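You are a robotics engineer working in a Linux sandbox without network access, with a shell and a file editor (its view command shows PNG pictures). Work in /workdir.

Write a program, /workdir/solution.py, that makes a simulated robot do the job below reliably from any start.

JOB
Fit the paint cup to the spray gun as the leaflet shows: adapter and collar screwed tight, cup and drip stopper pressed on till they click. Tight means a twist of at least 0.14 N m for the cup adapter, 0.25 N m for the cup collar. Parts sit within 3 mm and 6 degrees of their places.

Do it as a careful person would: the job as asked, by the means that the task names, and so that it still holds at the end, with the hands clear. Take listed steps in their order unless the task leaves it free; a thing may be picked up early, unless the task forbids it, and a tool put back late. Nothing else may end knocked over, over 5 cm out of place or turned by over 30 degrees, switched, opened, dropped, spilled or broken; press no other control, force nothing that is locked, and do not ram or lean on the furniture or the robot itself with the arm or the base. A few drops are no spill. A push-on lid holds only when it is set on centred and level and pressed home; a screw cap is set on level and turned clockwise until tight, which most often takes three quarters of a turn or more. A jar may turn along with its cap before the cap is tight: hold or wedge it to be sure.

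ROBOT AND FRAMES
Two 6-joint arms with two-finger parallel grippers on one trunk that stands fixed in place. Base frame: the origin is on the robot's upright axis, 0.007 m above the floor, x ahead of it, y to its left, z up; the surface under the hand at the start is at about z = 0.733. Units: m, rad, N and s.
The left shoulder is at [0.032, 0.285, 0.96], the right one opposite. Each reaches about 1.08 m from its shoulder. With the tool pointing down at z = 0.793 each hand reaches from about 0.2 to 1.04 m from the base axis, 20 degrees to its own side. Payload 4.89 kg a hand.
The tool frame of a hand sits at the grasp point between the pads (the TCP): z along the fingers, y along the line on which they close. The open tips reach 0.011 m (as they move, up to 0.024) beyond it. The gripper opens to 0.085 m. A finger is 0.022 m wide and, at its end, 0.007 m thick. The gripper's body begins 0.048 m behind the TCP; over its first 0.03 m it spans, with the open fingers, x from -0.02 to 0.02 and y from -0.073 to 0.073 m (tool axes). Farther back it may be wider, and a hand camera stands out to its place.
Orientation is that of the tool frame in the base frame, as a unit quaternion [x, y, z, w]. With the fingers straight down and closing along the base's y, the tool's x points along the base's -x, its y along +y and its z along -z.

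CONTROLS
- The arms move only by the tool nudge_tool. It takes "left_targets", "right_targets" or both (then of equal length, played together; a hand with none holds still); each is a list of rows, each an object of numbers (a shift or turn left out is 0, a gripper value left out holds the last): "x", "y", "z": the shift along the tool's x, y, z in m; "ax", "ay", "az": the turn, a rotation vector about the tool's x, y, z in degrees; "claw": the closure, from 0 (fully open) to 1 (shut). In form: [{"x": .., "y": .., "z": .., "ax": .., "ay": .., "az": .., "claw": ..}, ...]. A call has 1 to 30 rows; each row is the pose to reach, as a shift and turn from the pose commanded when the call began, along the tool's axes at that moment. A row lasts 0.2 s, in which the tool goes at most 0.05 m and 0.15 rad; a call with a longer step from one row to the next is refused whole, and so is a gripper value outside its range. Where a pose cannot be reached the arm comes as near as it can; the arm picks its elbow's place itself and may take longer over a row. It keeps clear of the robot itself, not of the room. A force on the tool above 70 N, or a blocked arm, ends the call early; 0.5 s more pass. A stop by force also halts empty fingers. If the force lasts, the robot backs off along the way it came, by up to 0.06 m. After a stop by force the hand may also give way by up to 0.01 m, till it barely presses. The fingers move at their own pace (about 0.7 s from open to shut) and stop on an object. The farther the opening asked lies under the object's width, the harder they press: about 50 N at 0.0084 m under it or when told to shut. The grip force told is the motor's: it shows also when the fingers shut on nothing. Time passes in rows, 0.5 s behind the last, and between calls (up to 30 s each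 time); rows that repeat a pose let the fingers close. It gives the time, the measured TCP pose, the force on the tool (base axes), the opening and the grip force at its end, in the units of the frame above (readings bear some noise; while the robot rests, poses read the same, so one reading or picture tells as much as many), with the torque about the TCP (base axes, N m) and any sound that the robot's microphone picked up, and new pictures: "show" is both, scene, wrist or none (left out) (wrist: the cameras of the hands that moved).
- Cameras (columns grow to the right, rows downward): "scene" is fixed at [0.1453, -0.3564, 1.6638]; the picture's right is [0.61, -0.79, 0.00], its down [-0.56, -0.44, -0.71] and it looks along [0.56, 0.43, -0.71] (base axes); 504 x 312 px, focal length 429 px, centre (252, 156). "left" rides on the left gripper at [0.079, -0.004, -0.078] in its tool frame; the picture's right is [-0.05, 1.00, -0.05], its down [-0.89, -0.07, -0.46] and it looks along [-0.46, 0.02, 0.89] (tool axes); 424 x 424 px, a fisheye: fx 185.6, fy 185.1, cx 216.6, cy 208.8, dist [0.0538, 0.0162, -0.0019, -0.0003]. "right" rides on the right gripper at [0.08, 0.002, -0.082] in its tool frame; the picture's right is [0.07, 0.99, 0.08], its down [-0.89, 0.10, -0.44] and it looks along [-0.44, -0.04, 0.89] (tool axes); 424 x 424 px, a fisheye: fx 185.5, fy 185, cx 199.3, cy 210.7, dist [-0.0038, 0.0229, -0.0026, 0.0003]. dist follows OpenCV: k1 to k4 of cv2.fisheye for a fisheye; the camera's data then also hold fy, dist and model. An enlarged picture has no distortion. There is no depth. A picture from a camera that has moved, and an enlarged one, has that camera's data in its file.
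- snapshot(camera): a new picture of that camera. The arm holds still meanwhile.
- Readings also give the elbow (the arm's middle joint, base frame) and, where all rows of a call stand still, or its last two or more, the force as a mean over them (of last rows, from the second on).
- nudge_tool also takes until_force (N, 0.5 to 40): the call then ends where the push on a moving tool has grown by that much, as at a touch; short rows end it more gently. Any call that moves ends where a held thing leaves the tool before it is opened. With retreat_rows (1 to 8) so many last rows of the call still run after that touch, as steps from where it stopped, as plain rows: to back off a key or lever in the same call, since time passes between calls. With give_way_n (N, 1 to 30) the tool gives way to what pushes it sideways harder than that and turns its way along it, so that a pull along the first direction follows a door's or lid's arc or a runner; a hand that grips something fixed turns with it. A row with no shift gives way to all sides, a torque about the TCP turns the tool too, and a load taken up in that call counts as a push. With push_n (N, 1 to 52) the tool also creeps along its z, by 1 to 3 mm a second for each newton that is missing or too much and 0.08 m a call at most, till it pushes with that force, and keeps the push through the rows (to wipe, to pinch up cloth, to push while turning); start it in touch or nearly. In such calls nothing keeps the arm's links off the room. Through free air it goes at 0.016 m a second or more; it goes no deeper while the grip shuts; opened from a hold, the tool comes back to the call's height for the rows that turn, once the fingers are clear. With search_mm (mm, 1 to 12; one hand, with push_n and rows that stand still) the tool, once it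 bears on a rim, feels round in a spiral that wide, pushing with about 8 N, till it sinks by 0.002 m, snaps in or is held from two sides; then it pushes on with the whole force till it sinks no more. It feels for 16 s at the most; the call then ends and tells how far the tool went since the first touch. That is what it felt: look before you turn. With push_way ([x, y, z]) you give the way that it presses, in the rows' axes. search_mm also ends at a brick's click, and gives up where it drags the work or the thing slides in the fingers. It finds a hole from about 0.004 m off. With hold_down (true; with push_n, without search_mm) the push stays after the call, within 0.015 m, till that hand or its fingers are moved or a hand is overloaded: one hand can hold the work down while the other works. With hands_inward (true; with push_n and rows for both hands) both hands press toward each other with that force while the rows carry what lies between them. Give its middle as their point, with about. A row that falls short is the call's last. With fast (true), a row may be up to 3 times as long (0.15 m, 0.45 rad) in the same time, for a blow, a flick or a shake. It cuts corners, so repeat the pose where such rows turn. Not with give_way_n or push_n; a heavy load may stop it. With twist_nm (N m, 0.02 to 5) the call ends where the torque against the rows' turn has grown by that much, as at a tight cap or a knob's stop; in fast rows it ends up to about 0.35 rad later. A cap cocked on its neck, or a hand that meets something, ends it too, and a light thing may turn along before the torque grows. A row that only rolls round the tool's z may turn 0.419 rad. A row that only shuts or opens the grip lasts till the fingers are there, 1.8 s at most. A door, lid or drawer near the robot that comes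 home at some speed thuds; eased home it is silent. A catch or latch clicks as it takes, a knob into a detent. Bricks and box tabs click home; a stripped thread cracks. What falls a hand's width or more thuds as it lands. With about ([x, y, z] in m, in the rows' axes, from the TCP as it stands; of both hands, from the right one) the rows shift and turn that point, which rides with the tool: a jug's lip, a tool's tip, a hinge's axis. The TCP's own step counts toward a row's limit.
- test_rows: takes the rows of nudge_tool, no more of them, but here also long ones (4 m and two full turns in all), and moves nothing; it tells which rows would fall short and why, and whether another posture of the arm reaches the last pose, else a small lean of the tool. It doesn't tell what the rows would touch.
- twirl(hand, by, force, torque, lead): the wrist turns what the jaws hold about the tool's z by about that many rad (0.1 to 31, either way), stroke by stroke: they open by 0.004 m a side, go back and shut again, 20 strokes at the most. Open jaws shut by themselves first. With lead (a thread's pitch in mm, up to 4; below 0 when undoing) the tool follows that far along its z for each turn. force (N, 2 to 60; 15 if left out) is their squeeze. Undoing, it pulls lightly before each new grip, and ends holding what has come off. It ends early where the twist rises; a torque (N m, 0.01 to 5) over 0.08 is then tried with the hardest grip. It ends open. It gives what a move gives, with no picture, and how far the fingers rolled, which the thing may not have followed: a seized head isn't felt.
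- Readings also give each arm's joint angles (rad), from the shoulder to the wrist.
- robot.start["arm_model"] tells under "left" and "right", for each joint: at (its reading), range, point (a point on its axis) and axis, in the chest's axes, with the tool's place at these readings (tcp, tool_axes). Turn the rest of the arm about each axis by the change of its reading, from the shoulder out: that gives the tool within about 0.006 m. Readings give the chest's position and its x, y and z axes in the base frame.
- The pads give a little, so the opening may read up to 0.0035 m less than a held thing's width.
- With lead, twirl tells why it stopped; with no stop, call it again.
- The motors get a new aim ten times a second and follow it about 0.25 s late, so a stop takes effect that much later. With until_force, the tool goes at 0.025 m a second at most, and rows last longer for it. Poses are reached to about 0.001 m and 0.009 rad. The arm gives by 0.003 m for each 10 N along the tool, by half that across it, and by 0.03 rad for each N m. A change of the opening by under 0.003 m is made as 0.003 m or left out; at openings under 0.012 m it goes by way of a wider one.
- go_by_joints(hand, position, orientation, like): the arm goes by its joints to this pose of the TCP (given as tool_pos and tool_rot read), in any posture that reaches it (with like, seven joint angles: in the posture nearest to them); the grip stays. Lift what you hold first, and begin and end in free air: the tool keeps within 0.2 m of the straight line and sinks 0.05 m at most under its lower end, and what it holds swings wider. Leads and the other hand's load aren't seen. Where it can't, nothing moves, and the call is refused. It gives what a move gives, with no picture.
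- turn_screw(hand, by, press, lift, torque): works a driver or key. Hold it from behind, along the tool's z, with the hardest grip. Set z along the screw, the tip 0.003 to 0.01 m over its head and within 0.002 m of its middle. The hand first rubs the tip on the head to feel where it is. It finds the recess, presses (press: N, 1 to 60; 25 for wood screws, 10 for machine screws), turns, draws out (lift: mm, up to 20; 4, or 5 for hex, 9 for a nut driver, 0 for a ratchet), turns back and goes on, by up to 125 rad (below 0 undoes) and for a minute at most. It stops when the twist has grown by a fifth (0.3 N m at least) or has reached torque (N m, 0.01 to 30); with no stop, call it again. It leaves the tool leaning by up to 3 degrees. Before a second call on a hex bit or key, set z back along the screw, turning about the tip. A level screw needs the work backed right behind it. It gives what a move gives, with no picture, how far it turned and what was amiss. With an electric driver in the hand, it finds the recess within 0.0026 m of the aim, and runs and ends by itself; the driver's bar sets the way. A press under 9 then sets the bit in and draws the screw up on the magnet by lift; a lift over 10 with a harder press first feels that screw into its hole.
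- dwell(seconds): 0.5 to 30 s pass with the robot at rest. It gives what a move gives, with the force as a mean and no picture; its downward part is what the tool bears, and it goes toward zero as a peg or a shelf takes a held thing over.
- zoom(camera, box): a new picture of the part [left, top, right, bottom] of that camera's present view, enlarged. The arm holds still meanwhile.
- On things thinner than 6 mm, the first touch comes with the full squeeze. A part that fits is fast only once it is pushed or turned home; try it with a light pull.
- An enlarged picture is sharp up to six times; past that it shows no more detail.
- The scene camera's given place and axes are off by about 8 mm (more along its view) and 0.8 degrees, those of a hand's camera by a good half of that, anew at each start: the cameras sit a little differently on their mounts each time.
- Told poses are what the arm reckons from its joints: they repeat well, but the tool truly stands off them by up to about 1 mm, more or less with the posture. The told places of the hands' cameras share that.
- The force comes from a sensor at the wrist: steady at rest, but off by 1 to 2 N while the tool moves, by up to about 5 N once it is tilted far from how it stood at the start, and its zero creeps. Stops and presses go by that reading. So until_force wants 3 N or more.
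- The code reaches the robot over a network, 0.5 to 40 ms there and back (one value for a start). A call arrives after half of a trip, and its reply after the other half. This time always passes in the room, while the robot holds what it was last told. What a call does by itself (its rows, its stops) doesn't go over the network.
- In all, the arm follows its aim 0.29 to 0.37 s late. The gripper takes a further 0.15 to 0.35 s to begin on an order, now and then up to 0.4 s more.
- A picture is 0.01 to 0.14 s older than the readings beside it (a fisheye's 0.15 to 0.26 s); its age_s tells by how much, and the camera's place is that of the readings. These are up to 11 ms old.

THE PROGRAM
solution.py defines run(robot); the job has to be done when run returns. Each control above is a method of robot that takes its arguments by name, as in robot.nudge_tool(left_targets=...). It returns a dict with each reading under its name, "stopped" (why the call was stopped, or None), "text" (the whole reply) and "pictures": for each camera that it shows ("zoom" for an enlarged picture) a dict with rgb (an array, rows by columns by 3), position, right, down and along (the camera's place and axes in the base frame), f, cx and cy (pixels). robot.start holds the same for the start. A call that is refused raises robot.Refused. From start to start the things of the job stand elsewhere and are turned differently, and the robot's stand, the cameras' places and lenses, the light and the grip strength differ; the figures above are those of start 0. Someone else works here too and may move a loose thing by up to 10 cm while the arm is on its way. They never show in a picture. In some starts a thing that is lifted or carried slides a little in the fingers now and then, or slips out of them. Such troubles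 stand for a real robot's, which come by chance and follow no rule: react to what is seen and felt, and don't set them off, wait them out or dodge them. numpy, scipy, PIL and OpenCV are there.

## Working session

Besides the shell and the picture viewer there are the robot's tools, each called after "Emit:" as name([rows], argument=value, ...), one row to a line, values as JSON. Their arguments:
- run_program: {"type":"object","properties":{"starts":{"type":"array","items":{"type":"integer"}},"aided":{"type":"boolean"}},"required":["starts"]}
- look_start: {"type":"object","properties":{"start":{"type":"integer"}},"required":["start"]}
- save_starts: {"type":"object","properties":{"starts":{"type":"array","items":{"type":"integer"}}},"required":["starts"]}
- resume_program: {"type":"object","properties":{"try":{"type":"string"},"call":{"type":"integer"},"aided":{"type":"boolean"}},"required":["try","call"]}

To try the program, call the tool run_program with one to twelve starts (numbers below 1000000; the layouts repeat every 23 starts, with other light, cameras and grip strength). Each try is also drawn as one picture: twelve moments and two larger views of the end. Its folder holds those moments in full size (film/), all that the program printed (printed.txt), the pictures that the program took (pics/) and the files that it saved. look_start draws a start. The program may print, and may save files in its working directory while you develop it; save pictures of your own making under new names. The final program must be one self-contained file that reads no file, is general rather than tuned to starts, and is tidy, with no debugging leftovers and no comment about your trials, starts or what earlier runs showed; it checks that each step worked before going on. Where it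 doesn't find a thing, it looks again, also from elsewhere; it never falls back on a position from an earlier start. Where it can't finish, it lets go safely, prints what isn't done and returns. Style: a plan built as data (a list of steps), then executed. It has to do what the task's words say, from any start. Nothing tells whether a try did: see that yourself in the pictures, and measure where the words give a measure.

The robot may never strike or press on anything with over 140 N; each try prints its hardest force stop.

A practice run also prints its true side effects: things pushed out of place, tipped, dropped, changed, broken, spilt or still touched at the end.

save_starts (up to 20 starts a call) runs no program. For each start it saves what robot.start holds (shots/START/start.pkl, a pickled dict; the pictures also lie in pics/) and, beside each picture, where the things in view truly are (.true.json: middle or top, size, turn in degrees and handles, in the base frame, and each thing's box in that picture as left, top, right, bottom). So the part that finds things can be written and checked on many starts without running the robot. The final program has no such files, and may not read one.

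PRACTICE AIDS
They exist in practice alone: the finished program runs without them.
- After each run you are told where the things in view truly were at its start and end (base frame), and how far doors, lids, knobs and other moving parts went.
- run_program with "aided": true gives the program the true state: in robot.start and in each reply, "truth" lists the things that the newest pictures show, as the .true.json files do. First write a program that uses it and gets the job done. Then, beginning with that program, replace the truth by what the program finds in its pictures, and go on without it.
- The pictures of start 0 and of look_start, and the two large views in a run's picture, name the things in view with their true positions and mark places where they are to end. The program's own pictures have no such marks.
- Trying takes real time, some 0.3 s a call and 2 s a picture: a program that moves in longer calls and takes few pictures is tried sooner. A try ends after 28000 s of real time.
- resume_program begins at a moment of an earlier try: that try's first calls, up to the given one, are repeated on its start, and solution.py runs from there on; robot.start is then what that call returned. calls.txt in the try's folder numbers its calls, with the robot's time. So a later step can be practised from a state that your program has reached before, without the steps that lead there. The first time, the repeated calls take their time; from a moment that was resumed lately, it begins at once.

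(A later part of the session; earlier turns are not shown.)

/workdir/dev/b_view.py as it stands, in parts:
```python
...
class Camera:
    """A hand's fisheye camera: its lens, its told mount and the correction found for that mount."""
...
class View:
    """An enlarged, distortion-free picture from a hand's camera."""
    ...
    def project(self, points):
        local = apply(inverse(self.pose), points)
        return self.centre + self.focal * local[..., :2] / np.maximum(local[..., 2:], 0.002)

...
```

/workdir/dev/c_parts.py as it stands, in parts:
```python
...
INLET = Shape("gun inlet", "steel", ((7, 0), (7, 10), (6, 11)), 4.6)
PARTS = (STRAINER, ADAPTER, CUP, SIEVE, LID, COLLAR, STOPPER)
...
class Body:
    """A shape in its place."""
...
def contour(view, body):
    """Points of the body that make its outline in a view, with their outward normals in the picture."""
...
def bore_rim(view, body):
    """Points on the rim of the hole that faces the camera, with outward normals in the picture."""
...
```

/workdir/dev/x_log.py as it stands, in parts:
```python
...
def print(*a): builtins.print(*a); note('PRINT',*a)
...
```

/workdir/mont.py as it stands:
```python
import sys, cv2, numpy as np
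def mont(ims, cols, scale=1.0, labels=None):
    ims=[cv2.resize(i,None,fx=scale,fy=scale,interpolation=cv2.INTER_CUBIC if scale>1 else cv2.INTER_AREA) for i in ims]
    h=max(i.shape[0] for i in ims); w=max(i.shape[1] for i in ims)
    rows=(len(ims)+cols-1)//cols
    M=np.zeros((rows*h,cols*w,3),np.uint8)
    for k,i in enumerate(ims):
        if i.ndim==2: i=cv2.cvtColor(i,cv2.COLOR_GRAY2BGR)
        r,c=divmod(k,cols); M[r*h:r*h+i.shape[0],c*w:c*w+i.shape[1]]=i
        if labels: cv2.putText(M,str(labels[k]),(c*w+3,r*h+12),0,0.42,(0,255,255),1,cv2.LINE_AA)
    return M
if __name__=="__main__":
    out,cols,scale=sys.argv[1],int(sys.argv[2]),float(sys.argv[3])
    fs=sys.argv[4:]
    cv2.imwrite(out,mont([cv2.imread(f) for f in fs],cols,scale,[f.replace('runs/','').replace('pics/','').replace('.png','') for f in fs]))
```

Emit:
run_program(starts=[1,2,3,4,5,6,8,9,10,12,14,16])

```text
start 1: the program ran to its end; ended at 67 s after 56 calls; force stops 0; side effects: none; picture: runs/024_start1/film.png
truly, at the start (base frame, m): inlet strainer middle [0.973, -0.29, 0.759], turned -49.0 degrees; cup sieve middle [0.801, -0.394, 0.755], turned 116.0 degrees; cup lid middle [0.976, 0.078, 0.759], turned 65.0 degrees; cup adapter middle [0.664, -0.359, 0.757], turned 55.0 degrees; paint cup middle [0.884, -0.309, 0.768], turned 50.0 degrees; cup collar middle [0.599, -0.43, 0.756], turned -104.0 degrees; drip stopper middle [0.725, -0.182, 0.751], turned -61.0 degrees
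truly, at the end (base frame, m): inlet strainer middle [0.973, -0.29, 0.759], turned -49.0 degrees; cup sieve middle [0.801, -0.394, 0.755], turned 116.0 degrees; cup lid middle [0.976, 0.078, 0.759], turned 65.0 degrees; cup adapter middle [0.664, -0.359, 0.757], turned 55.0 degrees; paint cup middle [0.884, -0.309, 0.768], turned 50.0 degrees; cup collar middle [0.599, -0.43, 0.756], turned -104.0 degrees; drip stopper middle [0.725, -0.182, 0.751], turned -61.0 degrees

start 2: the program ran to its end; ended at 66 s after 56 calls; force stops 0; side effects: none; picture: runs/024_start2/film.png
truly, at the start (base frame, m): cup sieve middle [0.691, 0.325, 0.743], turned -100.0 degrees; cup lid middle [0.715, 0.047, 0.746], turned -56.0 degrees; cup adapter middle [0.915, 0.261, 0.745], turned -22.0 degrees; paint cup middle [0.712, 0.159, 0.755], turned -178.0 degrees; cup collar middle [0.832, 0.062, 0.744], turned -64.0 degrees; drip stopper middle [0.757, -0.009, 0.739], turned -89.0 degrees
truly, at the end (base frame, m): inlet strainer middle [0.903, 0.348, 0.747], turned -24.0 degrees; cup sieve middle [0.691, 0.325, 0.743], turned -100.0 degrees; cup lid middle [0.715, 0.047, 0.746], turned -56.0 degrees; cup adapter middle [0.915, 0.261, 0.745], turned -22.0 degrees; paint cup middle [0.712, 0.159, 0.755], turned -178.0 degrees; cup collar middle [0.832, 0.062, 0.744], turned -64.0 degrees; drip stopper middle [0.757, -0.009, 0.739], turned -89.0 degrees

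start 3: the program ran to its end; ended at 67 s after 57 calls; force stops 0; side effects: none; picture: runs/024_start3/film.png
truly, at the start (base frame, m): inlet strainer middle [0.76, -0.012, 0.746], turned -47.0 degrees; cup sieve middle [0.957, -0.081, 0.742], turned 45.0 degrees; cup lid middle [0.717, -0.337, 0.746], turned 28.0 degrees; cup adapter middle [0.982, 0.062, 0.744], turned -59.0 degrees; paint cup middle [0.685, -0.098, 0.755], turned -36.0 degrees; cup collar middle [0.888, -0.369, 0.743], turned 30.0 degrees; drip stopper middle [0.78, 0.047, 0.738], turned 93.0 degrees
truly, at the end (base frame, m): inlet strainer middle [0.76, -0.012, 0.746], turned -47.0 degrees; cup sieve middle [0.957, -0.081, 0.742], turned 45.0 degrees; cup lid middle [0.717, -0.337, 0.746], turned 28.0 degrees; cup adapter middle [0.982, 0.062, 0.744], turned -59.0 degrees; paint cup middle [0.685, -0.098, 0.755], turned -36.0 degrees; cup collar middle [0.888, -0.369, 0.743], turned 30.0 degrees; drip stopper middle [0.78, 0.047, 0.738], turned 93.0 degrees

start 4: the program ran to its end; ended at 65 s after 57 calls; force stops 0; side effects: none; picture: runs/024_start4/film.png
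truly, at the start (base frame, m): inlet strainer middle [0.889, -0.17, 0.747], turned -169.0 degrees; cup sieve middle [0.71, -0.4, 0.744], turned 136.0 degrees; cup lid middle [0.625, -0.271, 0.747], turned 44.0 degrees; cup adapter middle [0.738, -0.007, 0.746], turned -135.0 degrees; paint cup middle [0.927, -0.11, 0.756], turned 14.0 degrees; cup collar middle [0.682, -0.517, 0.745], turned 84.0 degrees; drip stopper middle [0.782, -0.405, 0.74], turned -81.0 degrees; cup holder middle [0.848, -0.033, 0.74], turned -122.0 degrees
truly, at the end (base frame, m): inlet strainer middle [0.889, -0.17, 0.747], turned -169.0 degrees; cup sieve middle [0.71, -0.4, 0.744], turned 136.0 degrees; cup lid middle [0.625, -0.271, 0.747], turned 44.0 degrees; cup adapter middle [0.738, -0.007, 0.746], turned -135.0 degrees; paint cup middle [0.927, -0.11, 0.756], turned 14.0 degrees; cup collar middle [0.682, -0.517, 0.745], turned 84.0 degrees; drip stopper middle [0.782, -0.405, 0.74], turned -81.0 degrees

start 5: the program ran to its end; ended at 67 s after 56 calls; force stops 0; side effects: none; picture: runs/024_start5/film.png
truly, at the start (base frame, m): inlet strainer middle [0.728, 0.149, 0.763], turned -161.0 degrees; cup sieve middle [0.84, -0.264, 0.76], turned -161.0 degrees; cup lid middle [0.704, -0.395, 0.763], turned 19.0 degrees; cup adapter middle [0.931, 0.062, 0.761], turned 107.0 degrees; paint cup middle [0.768, 0.031, 0.772], turned 138.0 degrees; cup collar middle [0.669, -0.038, 0.76], turned 37.0 degrees
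truly, at the end (base frame, m): inlet strainer middle [0.728, 0.149, 0.763], turned -161.0 degrees; cup sieve middle [0.84, -0.264, 0.76], turned -161.0 degrees; cup lid middle [0.704, -0.395, 0.763], turned 19.0 degrees; cup adapter middle [0.931, 0.062, 0.761], turned 107.0 degrees; paint cup middle [0.768, 0.031, 0.772], turned 138.0 degrees; cup collar middle [0.669, -0.038, 0.76], turned 37.0 degrees

start 6: the program ran to its end; ended at 67 s after 56 calls; force stops 0; side effects: none; picture: runs/024_start6/film.png
truly, at the start (base frame, m): inlet strainer middle [0.781, -0.02, 0.752], turned -140.0 degrees; cup sieve middle [0.922, 0.046, 0.748], turned 20.0 degrees; cup lid middle [0.75, -0.16, 0.752], turned -85.0 degrees; cup adapter middle [0.682, 0.445, 0.75], turned 72.0 degrees; paint cup middle [0.704, 0.304, 0.761], turned -28.0 degrees; cup collar middle [0.703, 0.169, 0.749], turned -94.0 degrees; drip stopper middle [0.79, 0.05, 0.744], turned -15.0 degrees
truly, at the end (base frame, m): inlet strainer middle [0.781, -0.02, 0.752], turned -140.0 degrees; cup sieve middle [0.922, 0.046, 0.748], turned 20.0 degrees; cup lid middle [0.75, -0.16, 0.752], turned -85.0 degrees; cup adapter middle [0.682, 0.445, 0.75], turned 72.0 degrees; paint cup middle [0.704, 0.304, 0.761], turned -28.0 degrees; cup collar middle [0.703, 0.169, 0.749], turned -94.0 degrees; drip stopper middle [0.79, 0.05, 0.744], turned -15.0 degrees

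start 8: the program ran to its end; ended at 65 s after 56 calls; force stops 0; side effects: none; picture: runs/024_start8/film.png
truly, at the start (base frame, m): inlet strainer middle [0.784, 0.031, 0.754], turned -61.0 degrees; cup sieve middle [0.662, -0.071, 0.75], turned 87.0 degrees; cup lid middle [0.705, -0.201, 0.753], turned 53.0 degrees; cup adapter middle [0.936, -0.026, 0.752], turned 47.0 degrees; paint cup middle [0.769, 0.285, 0.763], turned -177.0 degrees; cup collar middle [0.963, -0.334, 0.751], turned 100.0 degrees; drip stopper middle [0.683, 0.123, 0.746], turned 87.0 degrees
truly, at the end (base frame, m): inlet strainer middle [0.784, 0.031, 0.754], turned -61.0 degrees; cup sieve middle [0.662, -0.071, 0.75], turned 87.0 degrees; cup lid middle [0.705, -0.201, 0.753], turned 53.0 degrees; cup adapter middle [0.936, -0.026, 0.752], turned 47.0 degrees; paint cup middle [0.769, 0.285, 0.763], turned -177.0 degrees; cup collar middle [0.963, -0.334, 0.751], turned 100.0 degrees; drip stopper middle [0.683, 0.123, 0.746], turned 87.0 degrees

start 9: the program ran to its end; ended at 67 s after 56 calls; force stops 0; side effects: none; picture: runs/024_start9/film.png
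truly, at the start (base frame, m): inlet strainer middle [0.925, 0.204, 0.749], turned -34.0 degrees; cup sieve middle [0.733, -0.052, 0.745], turned -87.0 degrees; cup lid middle [0.643, 0.168, 0.748], turned -24.0 degrees; cup adapter middle [0.713, 0.158, 0.747], turned -82.0 degrees; paint cup middle [0.697, 0.056, 0.757], turned 107.0 degrees; cup collar middle [0.845, -0.266, 0.746], turned -179.0 degrees; drip stopper middle [0.784, 0.132, 0.741], turned 18.0 degrees
truly, at the end (base frame, m): inlet strainer middle [0.925, 0.204, 0.749], turned -34.0 degrees; cup sieve middle [0.733, -0.052, 0.745], turned -87.0 degrees; cup lid middle [0.643, 0.168, 0.748], turned -24.0 degrees; cup adapter middle [0.713, 0.158, 0.747], turned -82.0 degrees; paint cup middle [0.697, 0.056, 0.757], turned 107.0 degrees; cup collar middle [0.845, -0.266, 0.746], turned -179.0 degrees; drip stopper middle [0.784, 0.132, 0.741], turned 18.0 degrees

start 10: the program ran to its end; ended at 66 s after 57 calls; force stops 0; side effects: none; picture: runs/024_start10/film.png
truly, at the start (base frame, m): cup sieve middle [0.687, -0.456, 0.75], turned 47.0 degrees; cup lid middle [0.773, -0.351, 0.754], turned 7.0 degrees; cup adapter middle [0.967, -0.216, 0.752], turned 151.0 degrees; paint cup middle [0.817, -0.148, 0.764], turned -109.0 degrees; cup collar middle [0.79, -0.456, 0.751], turned 58.0 degrees; drip stopper middle [0.826, 0.0, 0.746], turned 3.0 degrees
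truly, at the end (base frame, m): cup sieve middle [0.687, -0.456, 0.75], turned 47.0 degrees; cup lid middle [0.773, -0.351, 0.754], turned 7.0 degrees; cup adapter middle [0.967, -0.216, 0.752], turned 151.0 degrees; paint cup middle [0.817, -0.148, 0.764], turned -109.0 degrees; cup collar middle [0.79, -0.456, 0.751], turned 58.0 degrees

start 12: the program ran to its end; ended at 66 s after 56 calls; force stops 0; side effects: none; picture: runs/024_start12/film.png
truly, at the start (base frame, m): inlet strainer middle [0.93, 0.149, 0.757], turned -152.0 degrees; cup sieve middle [0.791, -0.181, 0.753], turned 61.0 degrees; cup lid middle [0.702, -0.102, 0.757], turned 24.0 degrees; cup adapter middle [0.805, -0.289, 0.755], turned -11.0 degrees; paint cup middle [0.742, 0.145, 0.767], turned -8.0 degrees; cup collar middle [0.692, -0.378, 0.754], turned 130.0 degrees; drip stopper middle [0.922, 0.26, 0.749], turned -98.0 degrees
truly, at the end (base frame, m): inlet strainer middle [0.93, 0.149, 0.757], turned -152.0 degrees; cup sieve middle [0.791, -0.181, 0.753], turned 61.0 degrees; cup lid middle [0.702, -0.102, 0.757], turned 24.0 degrees; cup adapter middle [0.805, -0.289, 0.755], turned -11.0 degrees; paint cup middle [0.742, 0.145, 0.767], turned -8.0 degrees; cup collar middle [0.692, -0.378, 0.754], turned 130.0 degrees; drip stopper middle [0.922, 0.26, 0.749], turned -98.0 degrees

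start 14: the program ran to its end; ended at 67 s after 53 calls; force stops 0; side effects: none; picture: runs/024_start14/film.png
truly, at the start (base frame, m): inlet strainer middle [0.721, 0.218, 0.763], turned -166.0 degrees; cup sieve middle [0.664, 0.147, 0.759], turned -179.0 degrees; cup lid middle [0.88, 0.105, 0.762], turned 14.0 degrees; cup adapter middle [0.71, 0.639, 0.761], turned 61.0 degrees; paint cup middle [0.607, 0.515, 0.772], turned -1.0 degrees; cup collar middle [0.657, 0.348, 0.76], turned 85.0 degrees; drip stopper middle [0.771, 0.59, 0.754], turned 150.0 degrees
truly, at the end (base frame, m): inlet strainer middle [0.721, 0.218, 0.763], turned -166.0 degrees; cup sieve middle [0.664, 0.147, 0.759], turned -179.0 degrees; cup lid middle [0.88, 0.105, 0.762], turned 14.0 degrees; cup adapter middle [0.71, 0.639, 0.761], turned 61.0 degrees; paint cup middle [0.607, 0.515, 0.772], turned -1.0 degrees; cup collar middle [0.657, 0.348, 0.76], turned 85.0 degrees; drip stopper middle [0.771, 0.59, 0.754], turned 150.0 degrees

start 16: the program ran to its end; ended at 68 s after 56 calls; force stops 0; side effects: none; picture: runs/024_start16/film.png
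truly, at the start (base frame, m): inlet strainer middle [0.645, 0.204, 0.763], turned 148.0 degrees; cup sieve middle [0.757, 0.075, 0.759], turned 174.0 degrees; cup lid middle [0.847, -0.053, 0.762], turned 62.0 degrees; cup adapter middle [0.728, 0.287, 0.761], turned -83.0 degrees; paint cup middle [0.647, 0.401, 0.772], turned 15.0 degrees; cup collar middle [0.711, -0.179, 0.76], turned 41.0 degrees; drip stopper middle [0.691, 0.176, 0.755], turned 2.0 degrees; cup holder middle [0.816, 0.339, 0.755], turned -63.0 degrees
truly, at the end (base frame, m): inlet strainer middle [0.645, 0.204, 0.763], turned 148.0 degrees; cup sieve middle [0.757, 0.075, 0.759], turned 174.0 degrees; cup lid middle [0.847, -0.053, 0.762], turned 62.0 degrees; cup adapter middle [0.728, 0.287, 0.761], turned -83.0 degrees; paint cup middle [0.647, 0.401, 0.772], turned 15.0 degrees; cup collar middle [0.711, -0.179, 0.76], turned 41.0 degrees; drip stopper middle [0.691, 0.176, 0.755], turned 2.0 degrees
```

```bash
cd /workdir && for d in runs/024_*; do echo $d; grep -E "cannot|!|too few|agree|cpu" $d/log.txt | cut -c1-150; grep -E "pad score" $d/log.txt | tr '\n' ' '; echo; grep " cal " $d/log.txt | sed -n '2p;4p' | cut -c16-150; done
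cat > dev/off.py <<'EOF'
import pickle,glob,sys,os,time,json
sys.path.insert(0,'/workdir')
from mont import mont
VERB=[False]
def note(*a):
    if VERB[0]: print(*[_fmt(x) for x in a])
def note_reply(h): pass
for _f in sorted(glob.glob('/workdir/dev/[a-m]_*.py')): exec(compile(open(_f).read(),_f,'exec'))
np.set_printoptions(precision=4,suppress=True,linewidth=200)
def _fmt(a):
    if isinstance(a,Body): return f'<{a.shape.name.split()[1]} {(a.foot*1000).round(1)} ax {a.axis.round(3)} x{a.size:.3f}>'
    if isinstance(a,(float,np.floating)): return f'{a:.4g}'
    if isinstance(a,(list,tuple)): return '['+', '.join(_fmt(x) for x in a)+']'
    return str(a)
SH={s.name:s for s in PARTS+(INLET,)}
def unplain(b): return None if b is None else Body(SH[b[0]],*b[1:])
def load(run):
    f=open(f'/workdir/runs/{run}/views.pkl','rb'); V=[]; F=[]; cams={}
    while True:
        try: d=pickle.load(f)
        except Exception: break
        if d['kind']=='view':
            c=cams.setdefault(d['hand'],Camera.__new__(Camera)); c.__dict__.update(d['camera'])
            v=View(d['picture'],c,d['gap']); v.tag=d['tag']; v.hand=d['hand']; v.point=d['point']; v.load=unplain(d['load']); v.number=len(V); v.time=d['time']; V.append(v)
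        else: F.append(d)
    return cams,V,F
def truth(s):
    T={}
    for f in glob.glob(f'/workdir/shots/{s%23}/pics/*.true.json'):
        j=json.load(open(f)); j=j if isinstance(j,list) else j.get('things',j)
        for t in j: T[t['name']]=t
    return T
def draw(v,b,im=None,col=(0,255,255),k=1):
    if im is None: im=cv2.resize((255*(np.clip(v.rgb,0,255)[...,::-1]/255.)**0.7).astype(np.uint8),None,fx=k,fy=k,interpolation=cv2.INTER_CUBIC)
    if b is None: return im
    for P,N in (contour(v,b),bore_rim(v,b)):
        for p in v.project(P): cv2.circle(im,tuple(np.round(np.clip((p+.5)*k-.5,-9999,9999)*8).astype(int)),6,col,-1,cv2.LINE_AA,3)
    return im
EOF
cat > tmp/t.py <<'EOF'
exec(open('dev/off.py').read())
ims=[];lab=[]
for s in (1,2,3,4,5,6,8,9,10,12,14,16):
    cams,V,F=load(f'024_start{s}'); S=[v for v in V if v.tag=='survey']
    ims+=[S[i].rgb[...,::-1].astype(np.uint8) for i in (1,-6)]; lab+=[s]*2
cv2.imwrite('tmp/a.png',mont(ims,6,.7,lab))
EOF
python3 tmp/t.py
```

```text
runs/024_start1
   2.3 c1 v-1   ! right joints allow a turn about the tool's z of: [3.665, -2.269]
   8.4 c2 v-1   ! left joints allow a turn about the tool's z of: [0.524, -5.411]
  12.0 c5 v1   ! left joints allow a turn about the tool's z of: [1.222, -4.712]
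  15.6 c8 v3   ! left joints allow a turn about the tool's z of: [2.793, -3.142]
  17.8 c11 v5   ! left joints allow a turn about the tool's z of: [2.793, -3.142]
  21.4 c14 v7   ! left joints allow a turn about the tool's z of: [4.363, -1.571]
  25.0 c17 v9   ! left joints allow a turn about the tool's z of: [4.887, -1.047]
  28.6 c20 v11   ! left joints allow a turn about the tool's z of: [5.061, -0.873]
  30.8 c23 v13   ! left joints allow a turn about the tool's z of: [5.061, -0.873]
  33.0 c26 v15   ! left joints allow a turn about the tool's z of: [5.061, -0.873]
  38.0 c29 v17   ! left joints allow a turn about the tool's z of: [2.269, -3.665]
  42.9 c30 v17   ! right joints allow a turn about the tool's z of: [1.047, -4.887]
  46.5 c33 v19   ! right joints allow a turn about the tool's z of: [1.571, -4.363]
  50.1 c36 v21   ! right joints allow a turn about the tool's z of: [3.142, -2.793]
  52.1 c39 v23   ! right joints allow a turn about the tool's z of: [3.316, -2.793]
  55.7 c42 v25   ! right joints allow a turn about the tool's z of: [4.712, -1.222]
  59.3 c45 v27   ! right joints allow a turn about the tool's z of: [5.411, -0.524]
  62.7 c48 v29   ! right joints allow a turn about the tool's z of: [5.411, -0.524]
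  64.9 c51 v31   ! right joints allow a turn about the tool's z of: [5.411, -0.524]
  67.1 c54 v33   ! right joints allow a turn about the tool's z of: [5.411, -0.524]
  67.1 c56 v35 cpu 3.008
  25.0 c19 v11    pad score 0.5706 0.9531   59.3 c47 v29    pad score 0.5906 1 
   cal 37 32 [35 32 36 35 36 34] med 0.4 [ 0.04  0.02 -0.05] [-6.32  2.45  1.25] z 0.7439 0.00032 0.05306
   cal 99 93 [91 96 95 94 96 91] med 0.338 [-0.19  0.11  0.03] [ 3.83 -3.42  1.1 ] z 0.7431 0.00052 0.0735
runs/024_start10
   2.0 c1 v-1   ! right joints allow a turn about the tool's z of: [3.665, -2.269]
   8.1 c2 v-1   ! left joints allow a turn about the tool's z of: [0.524, -5.411]
   8.9 c3 v-1   ! left joints allow a turn about the tool's z of: [0.524, -5.411]
  12.4 c6 v1   ! left joints allow a turn about the tool's z of: [1.222, -4.712]
  15.9 c9 v3   ! left joints allow a turn about the tool's z of: [2.793, -3.142]
  17.9 c12 v5   ! left joints allow a turn about the tool's z of: [2.793, -3.142]
  21.4 c15 v7   ! left joints allow a turn about the tool's z of: [4.363, -1.571]
  24.9 c18 v9   ! left joints allow a turn about the tool's z of: [5.061, -1.047]
  28.3 c21 v11   ! left joints allow a turn about the tool's z of: [5.061, -0.873]
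  30.4 c24 v13   ! left joints allow a turn about the tool's z of: [5.061, -0.873]
  32.5 c27 v15   ! left joints allow a turn about the tool's z of: [5.061, -0.873]
  37.1 c30 v17   ! left joints allow a turn about the tool's z of: [2.269, -3.665]
  42.2 c31 v17   ! right joints allow a turn about the tool's z of: [1.047, -4.887]
  45.7 c34 v19   ! right joints allow a turn about the tool's z of: [1.571, -4.363]
  49.1 c37 v21   ! right joints allow a turn about the tool's z of: [3.142, -2.793]
  51.2 c40 v23   ! right joints allow a turn about the tool's z of: [3.316, -2.793]
  54.7 c43 v25   ! right joints allow a turn about the tool's z of: [4.712, -1.222]
  58.1 c46 v27   ! right joints allow a turn about the tool's z of: [5.411, -0.524]
  61.4 c49 v29   ! right joints allow a turn about the tool's z of: [5.411, -0.524]
  63.5 c52 v31   ! right joints allow a turn about the tool's z of: [5.411, -0.524]
  65.5 c55 v33   ! right joints allow a turn about the tool's z of: [5.411, -0.524]
  65.5 c57 v35 cpu 3.005
  24.9 c20 v11    pad score 0.6 1   58.1 c48 v29    pad score 0.5531 0.9219 
   cal 62 47 [39 55 60 42 55 49] med 0.332 [0.47 0.02 0.26] [-3.57 -0.58 -8.75] z 0.7381 0.00167 0.08241
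   cal 66 65 [66 63 64 60 64 59] med 0.194 [-0.12  0.05 -0.22] [ 3.72 -5.9   5.1 ] z 0.7375 0.00042 0.1334
runs/024_start12
   3.4 c1 v-1   ! right joints allow a turn about the tool's z of: [3.665, -2.269]
   9.3 c2 v-1   ! left joints allow a turn about the tool's z of: [0.524, -5.411]
  12.7 c5 v1   ! left joints allow a turn about the tool's z of: [1.222, -4.712]
  16.2 c8 v3   ! left joints allow a turn about the tool's z of: [2.793, -3.142]
  18.1 c11 v5   ! left joints allow a turn about the tool's z of: [2.793, -3.142]
  21.5 c14 v7   ! left joints allow a turn about the tool's z of: [4.363, -1.571]
  25.0 c17 v9   ! left joints allow a turn about the tool's z of: [4.887, -1.047]
  28.4 c20 v11   ! left joints allow a turn about the tool's z of: [5.061, -0.873]
  30.4 c23 v13   ! left joints allow a turn about the tool's z of: [5.061, -0.873]
  32.5 c26 v15   ! left joints allow a turn about the tool's z of: [5.061, -1.047]
  37.7 c29 v17   ! left joints allow a turn about the tool's z of: [2.269, -3.665]
  42.3 c30 v17   ! right joints allow a turn about the tool's z of: [1.047, -4.887]
  45.8 c33 v19   ! right joints allow a turn about the tool's z of: [1.571, -4.363]
  49.3 c36 v21   ! right joints allow a turn about the tool's z of: [3.142, -2.793]
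  51.3 c39 v23   ! right joints allow a turn about the tool's z of: [3.316, -2.793]
  54.7 c42 v25   ! right joints allow a turn about the tool's z of: [4.712, -1.222]
  58.2 c45 v27   ! right joints allow a turn about the tool's z of: [5.411, -0.524]
  61.4 c48 v29   ! right joints allow a turn about the tool's z of: [5.411, -0.524]
  63.5 c51 v31   ! right joints allow a turn about the tool's z of: [5.411, -0.524]
  65.5 c54 v33   ! right joints allow a turn about the tool's z of: [5.411, -0.524]
  65.5 c56 v35 cpu 2.982
  25.0 c19 v11    pad score 0.6 1   58.2 c47 v29    pad score 0.6 1 
   cal 52 42 [42 31 45 41 30 41] med 0.308 [ 0.49  0.29 -0.04] [ 3.52 -5.06 -1.5 ] z 0.7408 0.00072 0.1014
   cal 75 65 [69 58 67 60 68 71] med 0.474 [ 0.09 -0.14  0.05] [-4.13 -2.35 -9.52] z 0.7414 0.00054 0.1704
runs/024_start14
   5.2 c1 v-1   ! right joints allow a turn about the tool's z of: [3.665, -2.269]
  10.4 c2 v-1   ! left joints allow a turn about the tool's z of: [0.524, -5.411]
  13.9 c5 v1   ! left joints allow a turn about the tool's z of: [1.222, -4.887]
  17.4 c8 v3   ! left joints allow a turn about the tool's z of: [2.793, -3.142]
  19.3 c11 v5   ! left joints allow a turn about the tool's z of: [2.793, -3.316]
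  23.0 c14 v7   ! left joints allow a turn about the tool's z of: [4.363, -1.571]
  26.4 c17 v9   ! left joints allow a turn about the tool's z of: [4.887, -1.222]
  29.9 c20 v11   ! left joints allow a turn about the tool's z of: [5.061, -0.873]
  32.0 c23 v13   ! left joints allow a turn about the tool's z of: [5.061, -0.873]
  34.1 c26 v15   ! left joints allow a turn about the tool's z of: [5.061, -0.873]
  40.0 c29 v17   ! left joints allow a turn about the tool's z of: [2.269, -3.665]
  45.2 c30 v17   ! right joints allow a turn about the tool's z of: [0.873, -5.061]
  48.7 c33 v19   ! right joints allow a turn about the tool's z of: [1.571, -4.363]
  52.1 c36 v21   ! right joints allow a turn about the tool's z of: [3.142, -2.793]
  54.0 c39 v23   ! right joints allow a turn about the tool's z of: [3.142, -2.793]
  54.0 c41 v25 cannot face right [0.74   0.15   0.7471] 260 -15
  59.3 c42 v25   ! right joints allow a turn about the tool's z of: [5.411, -0.524]
  62.6 c45 v27   ! right joints allow a turn about the tool's z of: [5.411, -0.524]
  64.7 c48 v29   ! right joints allow a turn about the tool's z of: [5.411, -0.524]
  66.7 c51 v31   ! right joints allow a turn about the tool's z of: [5.411, -0.524]
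  66.7 c53 v33 cpu 2.8
  26.4 c19 v11    pad score 0.6 1   59.3 c44 v27    pad score 0.6 1 
   cal 93 91 [91 84 90 79 89 86] med 0.33 [ 0.35 -0.01 -0.07] [  1.38  -1.23 -16.82] z 0.7471 0.00038 0.05316
   cal 97 97 [90 87 96 92 92] med 0.216 [-0.02 -0.04  0.06] [  0.57  -3.5  -14.38] z 0.7468 0.00044 0.02762
runs/024_start16
   4.1 c1 v-1   ! right joints allow a turn about the tool's z of: [3.665, -2.269]
   9.8 c2 v-1   ! left joints allow a turn about the tool's z of: [0.524, -5.411]
  13.3 c5 v1   ! left joints allow a turn about the tool's z of: [1.222, -4.712]
  16.8 c8 v3   ! left joints allow a turn about the tool's z of: [2.793, -3.142]
  18.8 c11 v5   ! left joints allow a turn about the tool's z of: [2.793, -3.316]
  22.5 c14 v7   ! left joints allow a turn about the tool's z of: [4.363, -1.571]
  26.1 c17 v9   ! left joints allow a turn about the tool's z of: [4.887, -1.222]
  29.6 c20 v11   ! left joints allow a turn about the tool's z of: [5.061, -0.873]
  31.8 c23 v13   ! left joints allow a turn about the tool's z of: [5.061, -1.047]
  34.0 c26 v15   ! left joints allow a turn about the tool's z of: [5.061, -0.873]
  39.5 c29 v17   ! left joints allow a turn about the tool's z of: [2.269, -3.665]
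  44.0 c30 v17   ! right joints allow a turn about the tool's z of: [1.047, -4.887]
  47.5 c33 v19   ! right joints allow a turn about the tool's z of: [1.571, -4.363]
  51.1 c36 v21   ! right joints allow a turn about the tool's z of: [3.142, -2.793]
  53.2 c39 v23   ! right joints allow a turn about the tool's z of: [3.142, -2.793]
  56.8 c42 v25   ! right joints allow a turn about the tool's z of: [4.712, -1.222]
  60.3 c45 v27   ! right joints allow a turn about the tool's z of: [5.411, -0.524]
  63.8 c48 v29   ! right joints allow a turn about the tool's z of: [5.411, -0.524]
  65.9 c51 v31   ! right joints allow a turn about the tool's z of: [5.411, -0.524]
  68.1 c54 v33   ! right joints allow a turn about the tool's z of: [5.411, -0.524]
  68.1 c56 v35 cpu 2.91
  26.1 c19 v11    pad score 0.5625 0.9375   60.3 c47 v29    pad score 0.5813 0.9688 
   cal 68 61 [61 58 65 53 59 63] med 0.324 [ 0.11 -0.21  0.12] [5.58 0.03 2.56] z 0.747 0.00054 0.06162
   cal 96 91 [96 87 92 84 94 95] med 0.477 [ 0.11 -0.57  0.06] [-3.71 -2.54  0.82] z 0.746 0.00036 0.09194
runs/024_start2
   3.9 c1 v-1   ! right joints allow a turn about the tool's z of: [3.665, -2.269]
   9.5 c2 v-1   ! left joints allow a turn about the tool's z of: [0.524, -5.411]
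  12.9 c5 v1   ! left joints allow a turn about the tool's z of: [1.222, -4.712]
  16.4 c8 v3   ! left joints allow a turn about the tool's z of: [2.793, -3.142]
  18.3 c11 v5   ! left joints allow a turn about the tool's z of: [2.793, -3.316]
  21.9 c14 v7   ! left joints allow a turn about the tool's z of: [4.363, -1.571]
  25.4 c17 v9   ! left joints allow a turn about the tool's z of: [4.887, -1.047]
  28.8 c20 v11   ! left joints allow a turn about the tool's z of: [5.061, -0.873]
  30.9 c23 v13   ! left joints allow a turn about the tool's z of: [5.061, -1.047]
  32.9 c26 v15   ! left joints allow a turn about the tool's z of: [5.061, -0.873]
  38.4 c29 v17   ! left joints allow a turn about the tool's z of: [2.269, -3.665]
  42.8 c30 v17   ! right joints allow a turn about the tool's z of: [1.047, -4.887]
  46.3 c33 v19   ! right joints allow a turn about the tool's z of: [1.571, -4.363]
  49.7 c36 v21   ! right joints allow a turn about the tool's z of: [3.142, -2.793]
  51.8 c39 v23   ! right joints allow a turn about the tool's z of: [3.142, -2.793]
  55.2 c42 v25   ! right joints allow a turn about the tool's z of: [4.712, -1.222]
  58.7 c45 v27   ! right joints allow a turn about the tool's z of: [5.411, -0.524]
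  62.1 c48 v29   ! right joints allow a turn about the tool's z of: [5.411, -0.524]
  64.2 c51 v31   ! right joints allow a turn about the tool's z of: [5.411, -0.524]
  66.2 c54 v33   ! right joints allow a turn about the tool's z of: [5.411, -0.524]
  66.2 c56 v35 cpu 2.931
  25.4 c19 v11    pad score 0.6 1   58.7 c47 v29    pad score 0.6 1 
   cal 75 67 [67 55 68 58 61 70] med 0.233 [ 0.05  0.04 -0.2 ] [  4.81  -0.89 -12.08] z 0.7314 0.00078 0.07587
   cal 94 63 [91 86 91 61 86 58] med 0.257 [0.01 0.83 0.12] [-1.6   1.18 -9.1 ] z 0.7314 0.00071 0.08547
runs/024_start3
   2.9 c1 v-1   ! right joints allow a turn about the tool's z of: [3.665, -2.269]
   8.9 c2 v-1   ! left joints allow a turn about the tool's z of: [0.524, -5.411]
   9.7 c3 v-1   ! left joints allow a turn about the tool's z of: [0.524, -5.411]
  13.2 c6 v1   ! left joints allow a turn about the tool's z of: [1.222, -4.712]
  16.7 c9 v3   ! left joints allow a turn about the tool's z of: [2.793, -3.142]
  18.8 c12 v5   ! left joints allow a turn about the tool's z of: [2.793, -3.142]
  22.3 c15 v7   ! left joints allow a turn about the tool's z of: [4.363, -1.571]
  25.8 c18 v9   ! left joints allow a turn about the tool's z of: [4.887, -1.047]
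  29.3 c21 v11   ! left joints allow a turn about the tool's z of: [5.061, -0.873]
  31.4 c24 v13   ! left joints allow a turn about the tool's z of: [5.061, -0.873]
  33.5 c27 v15   ! left joints allow a turn about the tool's z of: [5.061, -0.873]
  38.4 c30 v17   ! left joints allow a turn about the tool's z of: [2.269, -3.665]
  43.4 c31 v17   ! right joints allow a turn about the tool's z of: [1.047, -4.887]
  46.9 c34 v19   ! right joints allow a turn about the tool's z of: [1.571, -4.363]
  50.4 c37 v21   ! right joints allow a turn about the tool's z of: [3.142, -2.793]
  52.3 c40 v23   ! right joints allow a turn about the tool's z of: [3.316, -2.793]
  55.8 c43 v25   ! right joints allow a turn about the tool's z of: [4.712, -1.222]
  59.3 c46 v27   ! right joints allow a turn about the tool's z of: [5.411, -0.524]
  62.5 c49 v29   ! right joints allow a turn about the tool's z of: [5.411, -0.524]
  64.6 c52 v31   ! right joints allow a turn about the tool's z of: [5.411, -0.524]
  66.7 c55 v33   ! right joints allow a turn about the tool's z of: [5.411, -0.524]
  66.7 c57 v35 cpu 2.895
  25.8 c20 v11    pad score 0.5726 0.9688   59.3 c48 v29    pad score 0.5344 0.9062 
   cal 78 71 [70 70 74 64 67 71] med 0.319 [ 0.74 -0.09 -0.19] [-3.92  5.8   4.43] z 0.7307 0.00087 0.08203
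   cal 107 98 [100  88 101  94  97 100] med 0.309 [ 0.09 -0.49  0.14] [ 2.29  4.72 13.89] z 0.7306 0.00156 0.06015
runs/024_start4
   2.2 c1 v-1   ! right joints allow a turn about the tool's z of: [3.665, -2.269]
   8.3 c2 v-1   ! left joints allow a turn about the tool's z of: [0.524, -5.411]
   9.1 c3 v-1   ! left joints allow a turn about the tool's z of: [0.524, -5.411]
  12.6 c6 v1   ! left joints allow a turn about the tool's z of: [1.222, -4.712]
  16.0 c9 v3   ! left joints allow a turn about the tool's z of: [2.793, -3.142]
  18.1 c12 v5   ! left joints allow a turn about the tool's z of: [2.793, -3.142]
  21.6 c15 v7   ! left joints allow a turn about the tool's z of: [4.363, -1.571]
  25.0 c18 v9   ! left joints allow a turn about the tool's z of: [5.061, -1.047]
  28.5 c21 v11   ! left joints allow a turn about the tool's z of: [5.061, -0.873]
  30.6 c24 v13   ! left joints allow a turn about the tool's z of: [5.061, -0.873]
  32.6 c27 v15   ! left joints allow a turn about the tool's z of: [5.061, -0.873]
  37.3 c30 v17   ! left joints allow a turn about the tool's z of: [2.269, -3.665]
  42.3 c31 v17   ! right joints allow a turn about the tool's z of: [1.222, -4.887]
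  45.8 c34 v19   ! right joints allow a turn about the tool's z of: [1.571, -4.363]
  49.2 c37 v21   ! right joints allow a turn about the tool's z of: [3.142, -2.793]
  51.1 c40 v23   ! right joints allow a turn about the tool's z of: [3.316, -2.793]
  54.6 c43 v25   ! right joints allow a turn about the tool's z of: [4.712, -1.222]
  58.0 c46 v27   ! right joints allow a turn about the tool's z of: [5.411, -0.524]
  61.2 c49 v29   ! right joints allow a turn about the tool's z of: [5.411, -0.524]
  63.3 c52 v31   ! right joints allow a turn about the tool's z of: [5.411, -0.524]
  65.3 c55 v33   ! right joints allow a turn about the tool's z of: [5.411, -0.524]
  65.3 c57 v35 cpu 2.968
  25.0 c20 v11    pad score 0.5813 0.9688   58.0 c48 v29    pad score 0.6 1 
   cal 59 53 [58 58 53 52 55 58] med 0.255 [-0.07 -0.13 -0.  ] [1.21 1.99 7.14] z 0.7317 0.00052 0.06134
   cal 104 100 [101  89 102  98  97  98] med 0.282 [ 0.14 -0.15 -0.55] [ 0.24  1.56 -1.51] z 0.7322 0.00037 0.04369
runs/024_start5
   2.3 c1 v-1   ! right joints allow a turn about the tool's z of: [3.665, -2.269]
   8.5 c2 v-1   ! left joints allow a turn about the tool's z of: [0.524, -5.411]
  12.1 c5 v1   ! left joints allow a turn about the tool's z of: [1.222, -4.712]
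  15.6 c8 v3   ! left joints allow a turn about the tool's z of: [2.793, -3.142]
  17.8 c11 v5   ! left joints allow a turn about the tool's z of: [2.793, -3.142]
  21.4 c14 v7   ! left joints allow a turn about the tool's z of: [4.363, -1.571]
  24.9 c17 v9   ! left joints allow a turn about the tool's z of: [4.887, -1.047]
  28.5 c20 v11   ! left joints allow a turn about the tool's z of: [5.061, -0.873]
  30.7 c23 v13   ! left joints allow a turn about the tool's z of: [5.061, -0.873]
  32.9 c26 v15   ! left joints allow a turn about the tool's z of: [5.061, -0.873]
  38.0 c29 v17   ! left joints allow a turn about the tool's z of: [2.269, -3.665]
  43.0 c30 v17   ! right joints allow a turn about the tool's z of: [1.047, -4.887]
  46.5 c33 v19   ! right joints allow a turn about the tool's z of: [1.571, -4.363]
  50.1 c36 v21   ! right joints allow a turn about the tool's z of: [3.142, -2.793]
  52.1 c39 v23   ! right joints allow a turn about the tool's z of: [3.316, -2.793]
  55.6 c42 v25   ! right joints allow a turn about the tool's z of: [4.712, -1.222]
  59.2 c45 v27   ! right joints allow a turn about the tool's z of: [5.411, -0.524]
  62.6 c48 v29   ! right joints allow a turn about the tool's z of: [5.411, -0.524]
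  64.7 c51 v31   ! right joints allow a turn about the tool's z of: [5.411, -0.524]
  66.9 c54 v33   ! right joints allow a turn about the tool's z of: [5.411, -0.524]
  66.9 c56 v35 cpu 3.041
  24.9 c19 v11    pad score 0.5906 0.9844   59.2 c47 v29    pad score 0.5813 0.9688 
   cal 77 72 [75 58 73 58 69 65] med 0.291 [-0.03  0.03 -0.48] [ 1.86  0.79 -1.74] z 0.7485 0.00085 0.06316
   cal 106 104 [100  99  96  93 102 101] med 0.194 [ 0.44  0.04 -0.03] [-1.89 -2.22  0.86] z 0.7481 0.00037 0.05528
runs/024_start6
   3.6 c1 v-1   ! right joints allow a turn about the tool's z of: [3.665, -2.269]
   9.5 c2 v-1   ! left joints allow a turn about the tool's z of: [0.524, -5.411]
  12.9 c5 v1   ! left joints allow a turn about the tool's z of: [1.222, -4.712]
  16.4 c8 v3   ! left joints allow a turn about the tool's z of: [2.793, -3.142]
  18.5 c11 v5   ! left joints allow a turn about the tool's z of: [2.793, -3.316]
  22.2 c14 v7   ! left joints allow a turn about the tool's z of: [4.363, -1.571]
  25.6 c17 v9   ! left joints allow a turn about the tool's z of: [4.887, -1.047]
  29.1 c20 v11   ! left joints allow a turn about the tool's z of: [5.061, -0.873]
  31.2 c23 v13   ! left joints allow a turn about the tool's z of: [5.061, -0.873]
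  33.2 c26 v15   ! left joints allow a turn about the tool's z of: [5.061, -0.873]
  38.5 c29 v17   ! left joints allow a turn about the tool's z of: [2.269, -3.665]
  43.1 c30 v17   ! right joints allow a turn about the tool's z of: [1.047, -4.887]
  46.6 c33 v19   ! right joints allow a turn about the tool's z of: [1.571, -4.363]
  50.1 c36 v21   ! right joints allow a turn about the tool's z of: [3.142, -2.793]
  52.2 c39 v23   ! right joints allow a turn about the tool's z of: [3.142, -2.793]
  55.7 c42 v25   ! right joints allow a turn about the tool's z of: [4.712, -1.222]
  59.2 c45 v27   ! right joints allow a turn about the tool's z of: [5.411, -0.524]
  62.6 c48 v29   ! right joints allow a turn about the tool's z of: [5.411, -0.524]
  64.7 c51 v31   ! right joints allow a turn about the tool's z of: [5.411, -0.524]
  66.8 c54 v33   ! right joints allow a turn about the tool's z of: [5.411, -0.524]
  66.8 c56 v35 cpu 2.918
  25.6 c19 v11    pad score 0.6 1   59.2 c47 v29    pad score 0.4031 0.7344 
   cal 73 63 [62 54 71 61 66 56] med 0.279 [0.02 0.39 0.27] [-0.58 -1.9  -2.81] z 0.7359 0.00042 0.0751
   cal 90 86 [88 79 85 79 81 79] med 0.261 [ 0.44  0.12 -0.13] [ 0.52 -1.38 20.7 ] z 0.7363 0.00039 0.06567
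runs/024_start8
   2.9 c1 v-1   ! right joints allow a turn about the tool's z of: [3.665, -2.269]
   8.7 c2 v-1   ! left joints allow a turn about the tool's z of: [0.524, -5.411]
  12.2 c5 v1   ! left joints allow a turn about the tool's z of: [1.222, -4.712]
  15.6 c8 v3   ! left joints allow a turn about the tool's z of: [2.793, -3.142]
  17.5 c11 v5   ! left joints allow a turn about the tool's z of: [2.793, -3.316]
  21.0 c14 v7   ! left joints allow a turn about the tool's z of: [4.363, -1.571]
  24.4 c17 v9   ! left joints allow a turn about the tool's z of: [4.887, -1.047]
  27.8 c20 v11   ! left joints allow a turn about the tool's z of: [5.061, -0.873]
  29.9 c23 v13   ! left joints allow a turn about the tool's z of: [5.061, -0.873]
  31.9 c26 v15   ! left joints allow a turn about the tool's z of: [5.061, -0.873]
  37.2 c29 v17   ! left joints allow a turn about the tool's z of: [2.269, -3.665]
  41.8 c30 v17   ! right joints allow a turn about the tool's z of: [1.047, -4.887]
  45.3 c33 v19   ! right joints allow a turn about the tool's z of: [1.571, -4.363]
  48.7 c36 v21   ! right joints allow a turn about the tool's z of: [3.142, -2.793]
  50.6 c39 v23   ! right joints allow a turn about the tool's z of: [3.142, -2.793]
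  54.1 c42 v25   ! right joints allow a turn about the tool's z of: [4.712, -1.222]
  57.5 c45 v27   ! right joints allow a turn about the tool's z of: [5.411, -0.524]
  60.9 c48 v29   ! right joints allow a turn about the tool's z of: [5.411, -0.524]
  63.0 c51 v31   ! right joints allow a turn about the tool's z of: [5.411, -0.524]
  65.0 c54 v33   ! right joints allow a turn about the tool's z of: [5.411, -0.524]
  65.0 c56 v35 cpu 2.875
  24.4 c19 v11    pad score 0.5906 1   57.5 c47 v29    pad score 0.58 0.9688 
   cal 42 35 [39 39 42 38 40 35] med 0.326 [ 0.03  0.01 -0.15] [1.62 0.83 2.97] z 0.7377 0.00037 0.1436
   cal 111 99 [105 104 111  98 104 105] med 0.363 [-0.17  0.31 -0.28] [-0.76 -0.88 10.36] z 0.7376 0.00099 0.04344
runs/024_start9
   3.9 c1 v-1   ! right joints allow a turn about the tool's z of: [3.665, -2.269]
   9.5 c2 v-1   ! left joints allow a turn about the tool's z of: [0.524, -5.411]
  13.0 c5 v1   ! left joints allow a turn about the tool's z of: [1.222, -4.712]
  16.5 c8 v3   ! left joints allow a turn about the tool's z of: [2.793, -3.142]
  18.4 c11 v5   ! left joints allow a turn about the tool's z of: [2.793, -3.316]
  21.9 c14 v7   ! left joints allow a turn about the tool's z of: [4.363, -1.571]
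  25.4 c17 v9   ! left joints allow a turn about the tool's z of: [4.887, -1.047]
  28.9 c20 v11   ! left joints allow a turn about the tool's z of: [5.061, -0.873]
  31.1 c23 v13   ! left joints allow a turn about the tool's z of: [5.061, -0.873]
  33.1 c26 v15   ! left joints allow a turn about the tool's z of: [5.061, -0.873]
  38.5 c29 v17   ! left joints allow a turn about the tool's z of: [2.269, -3.665]
  43.1 c30 v17   ! right joints allow a turn about the tool's z of: [1.047, -4.887]
  46.6 c33 v19   ! right joints allow a turn about the tool's z of: [1.571, -4.363]
  50.1 c36 v21   ! right joints allow a turn about the tool's z of: [3.142, -2.793]
  52.2 c39 v23   ! right joints allow a turn about the tool's z of: [3.142, -2.793]
  55.8 c42 v25   ! right joints allow a turn about the tool's z of: [4.712, -1.222]
  59.3 c45 v27   ! right joints allow a turn about the tool's z of: [5.411, -0.524]
  62.7 c48 v29   ! right joints allow a turn about the tool's z of: [5.411, -0.524]
  64.8 c51 v31   ! right joints allow a turn about the tool's z of: [5.411, -0.524]
  66.9 c54 v33   ! right joints allow a turn about the tool's z of: [5.411, -0.524]
  66.9 c56 v35 cpu 3.074
  25.4 c19 v11    pad score 0.6 1   59.3 c47 v29    pad score 0.6 1 
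   cal 60 57 [59 54 58 54 55 57] med 0.273 [ 0.06 -0.29  0.03] [ 0.96  3.12 -0.3 ] z 0.7336 0.00041 0.0639
   cal 100 98 [90 83 92 85 91 91] med 0.273 [-0.02 -0.2  -0.69] [-3.13 -5.64 -2.77] z 0.7338 0.00036 0.07455
```

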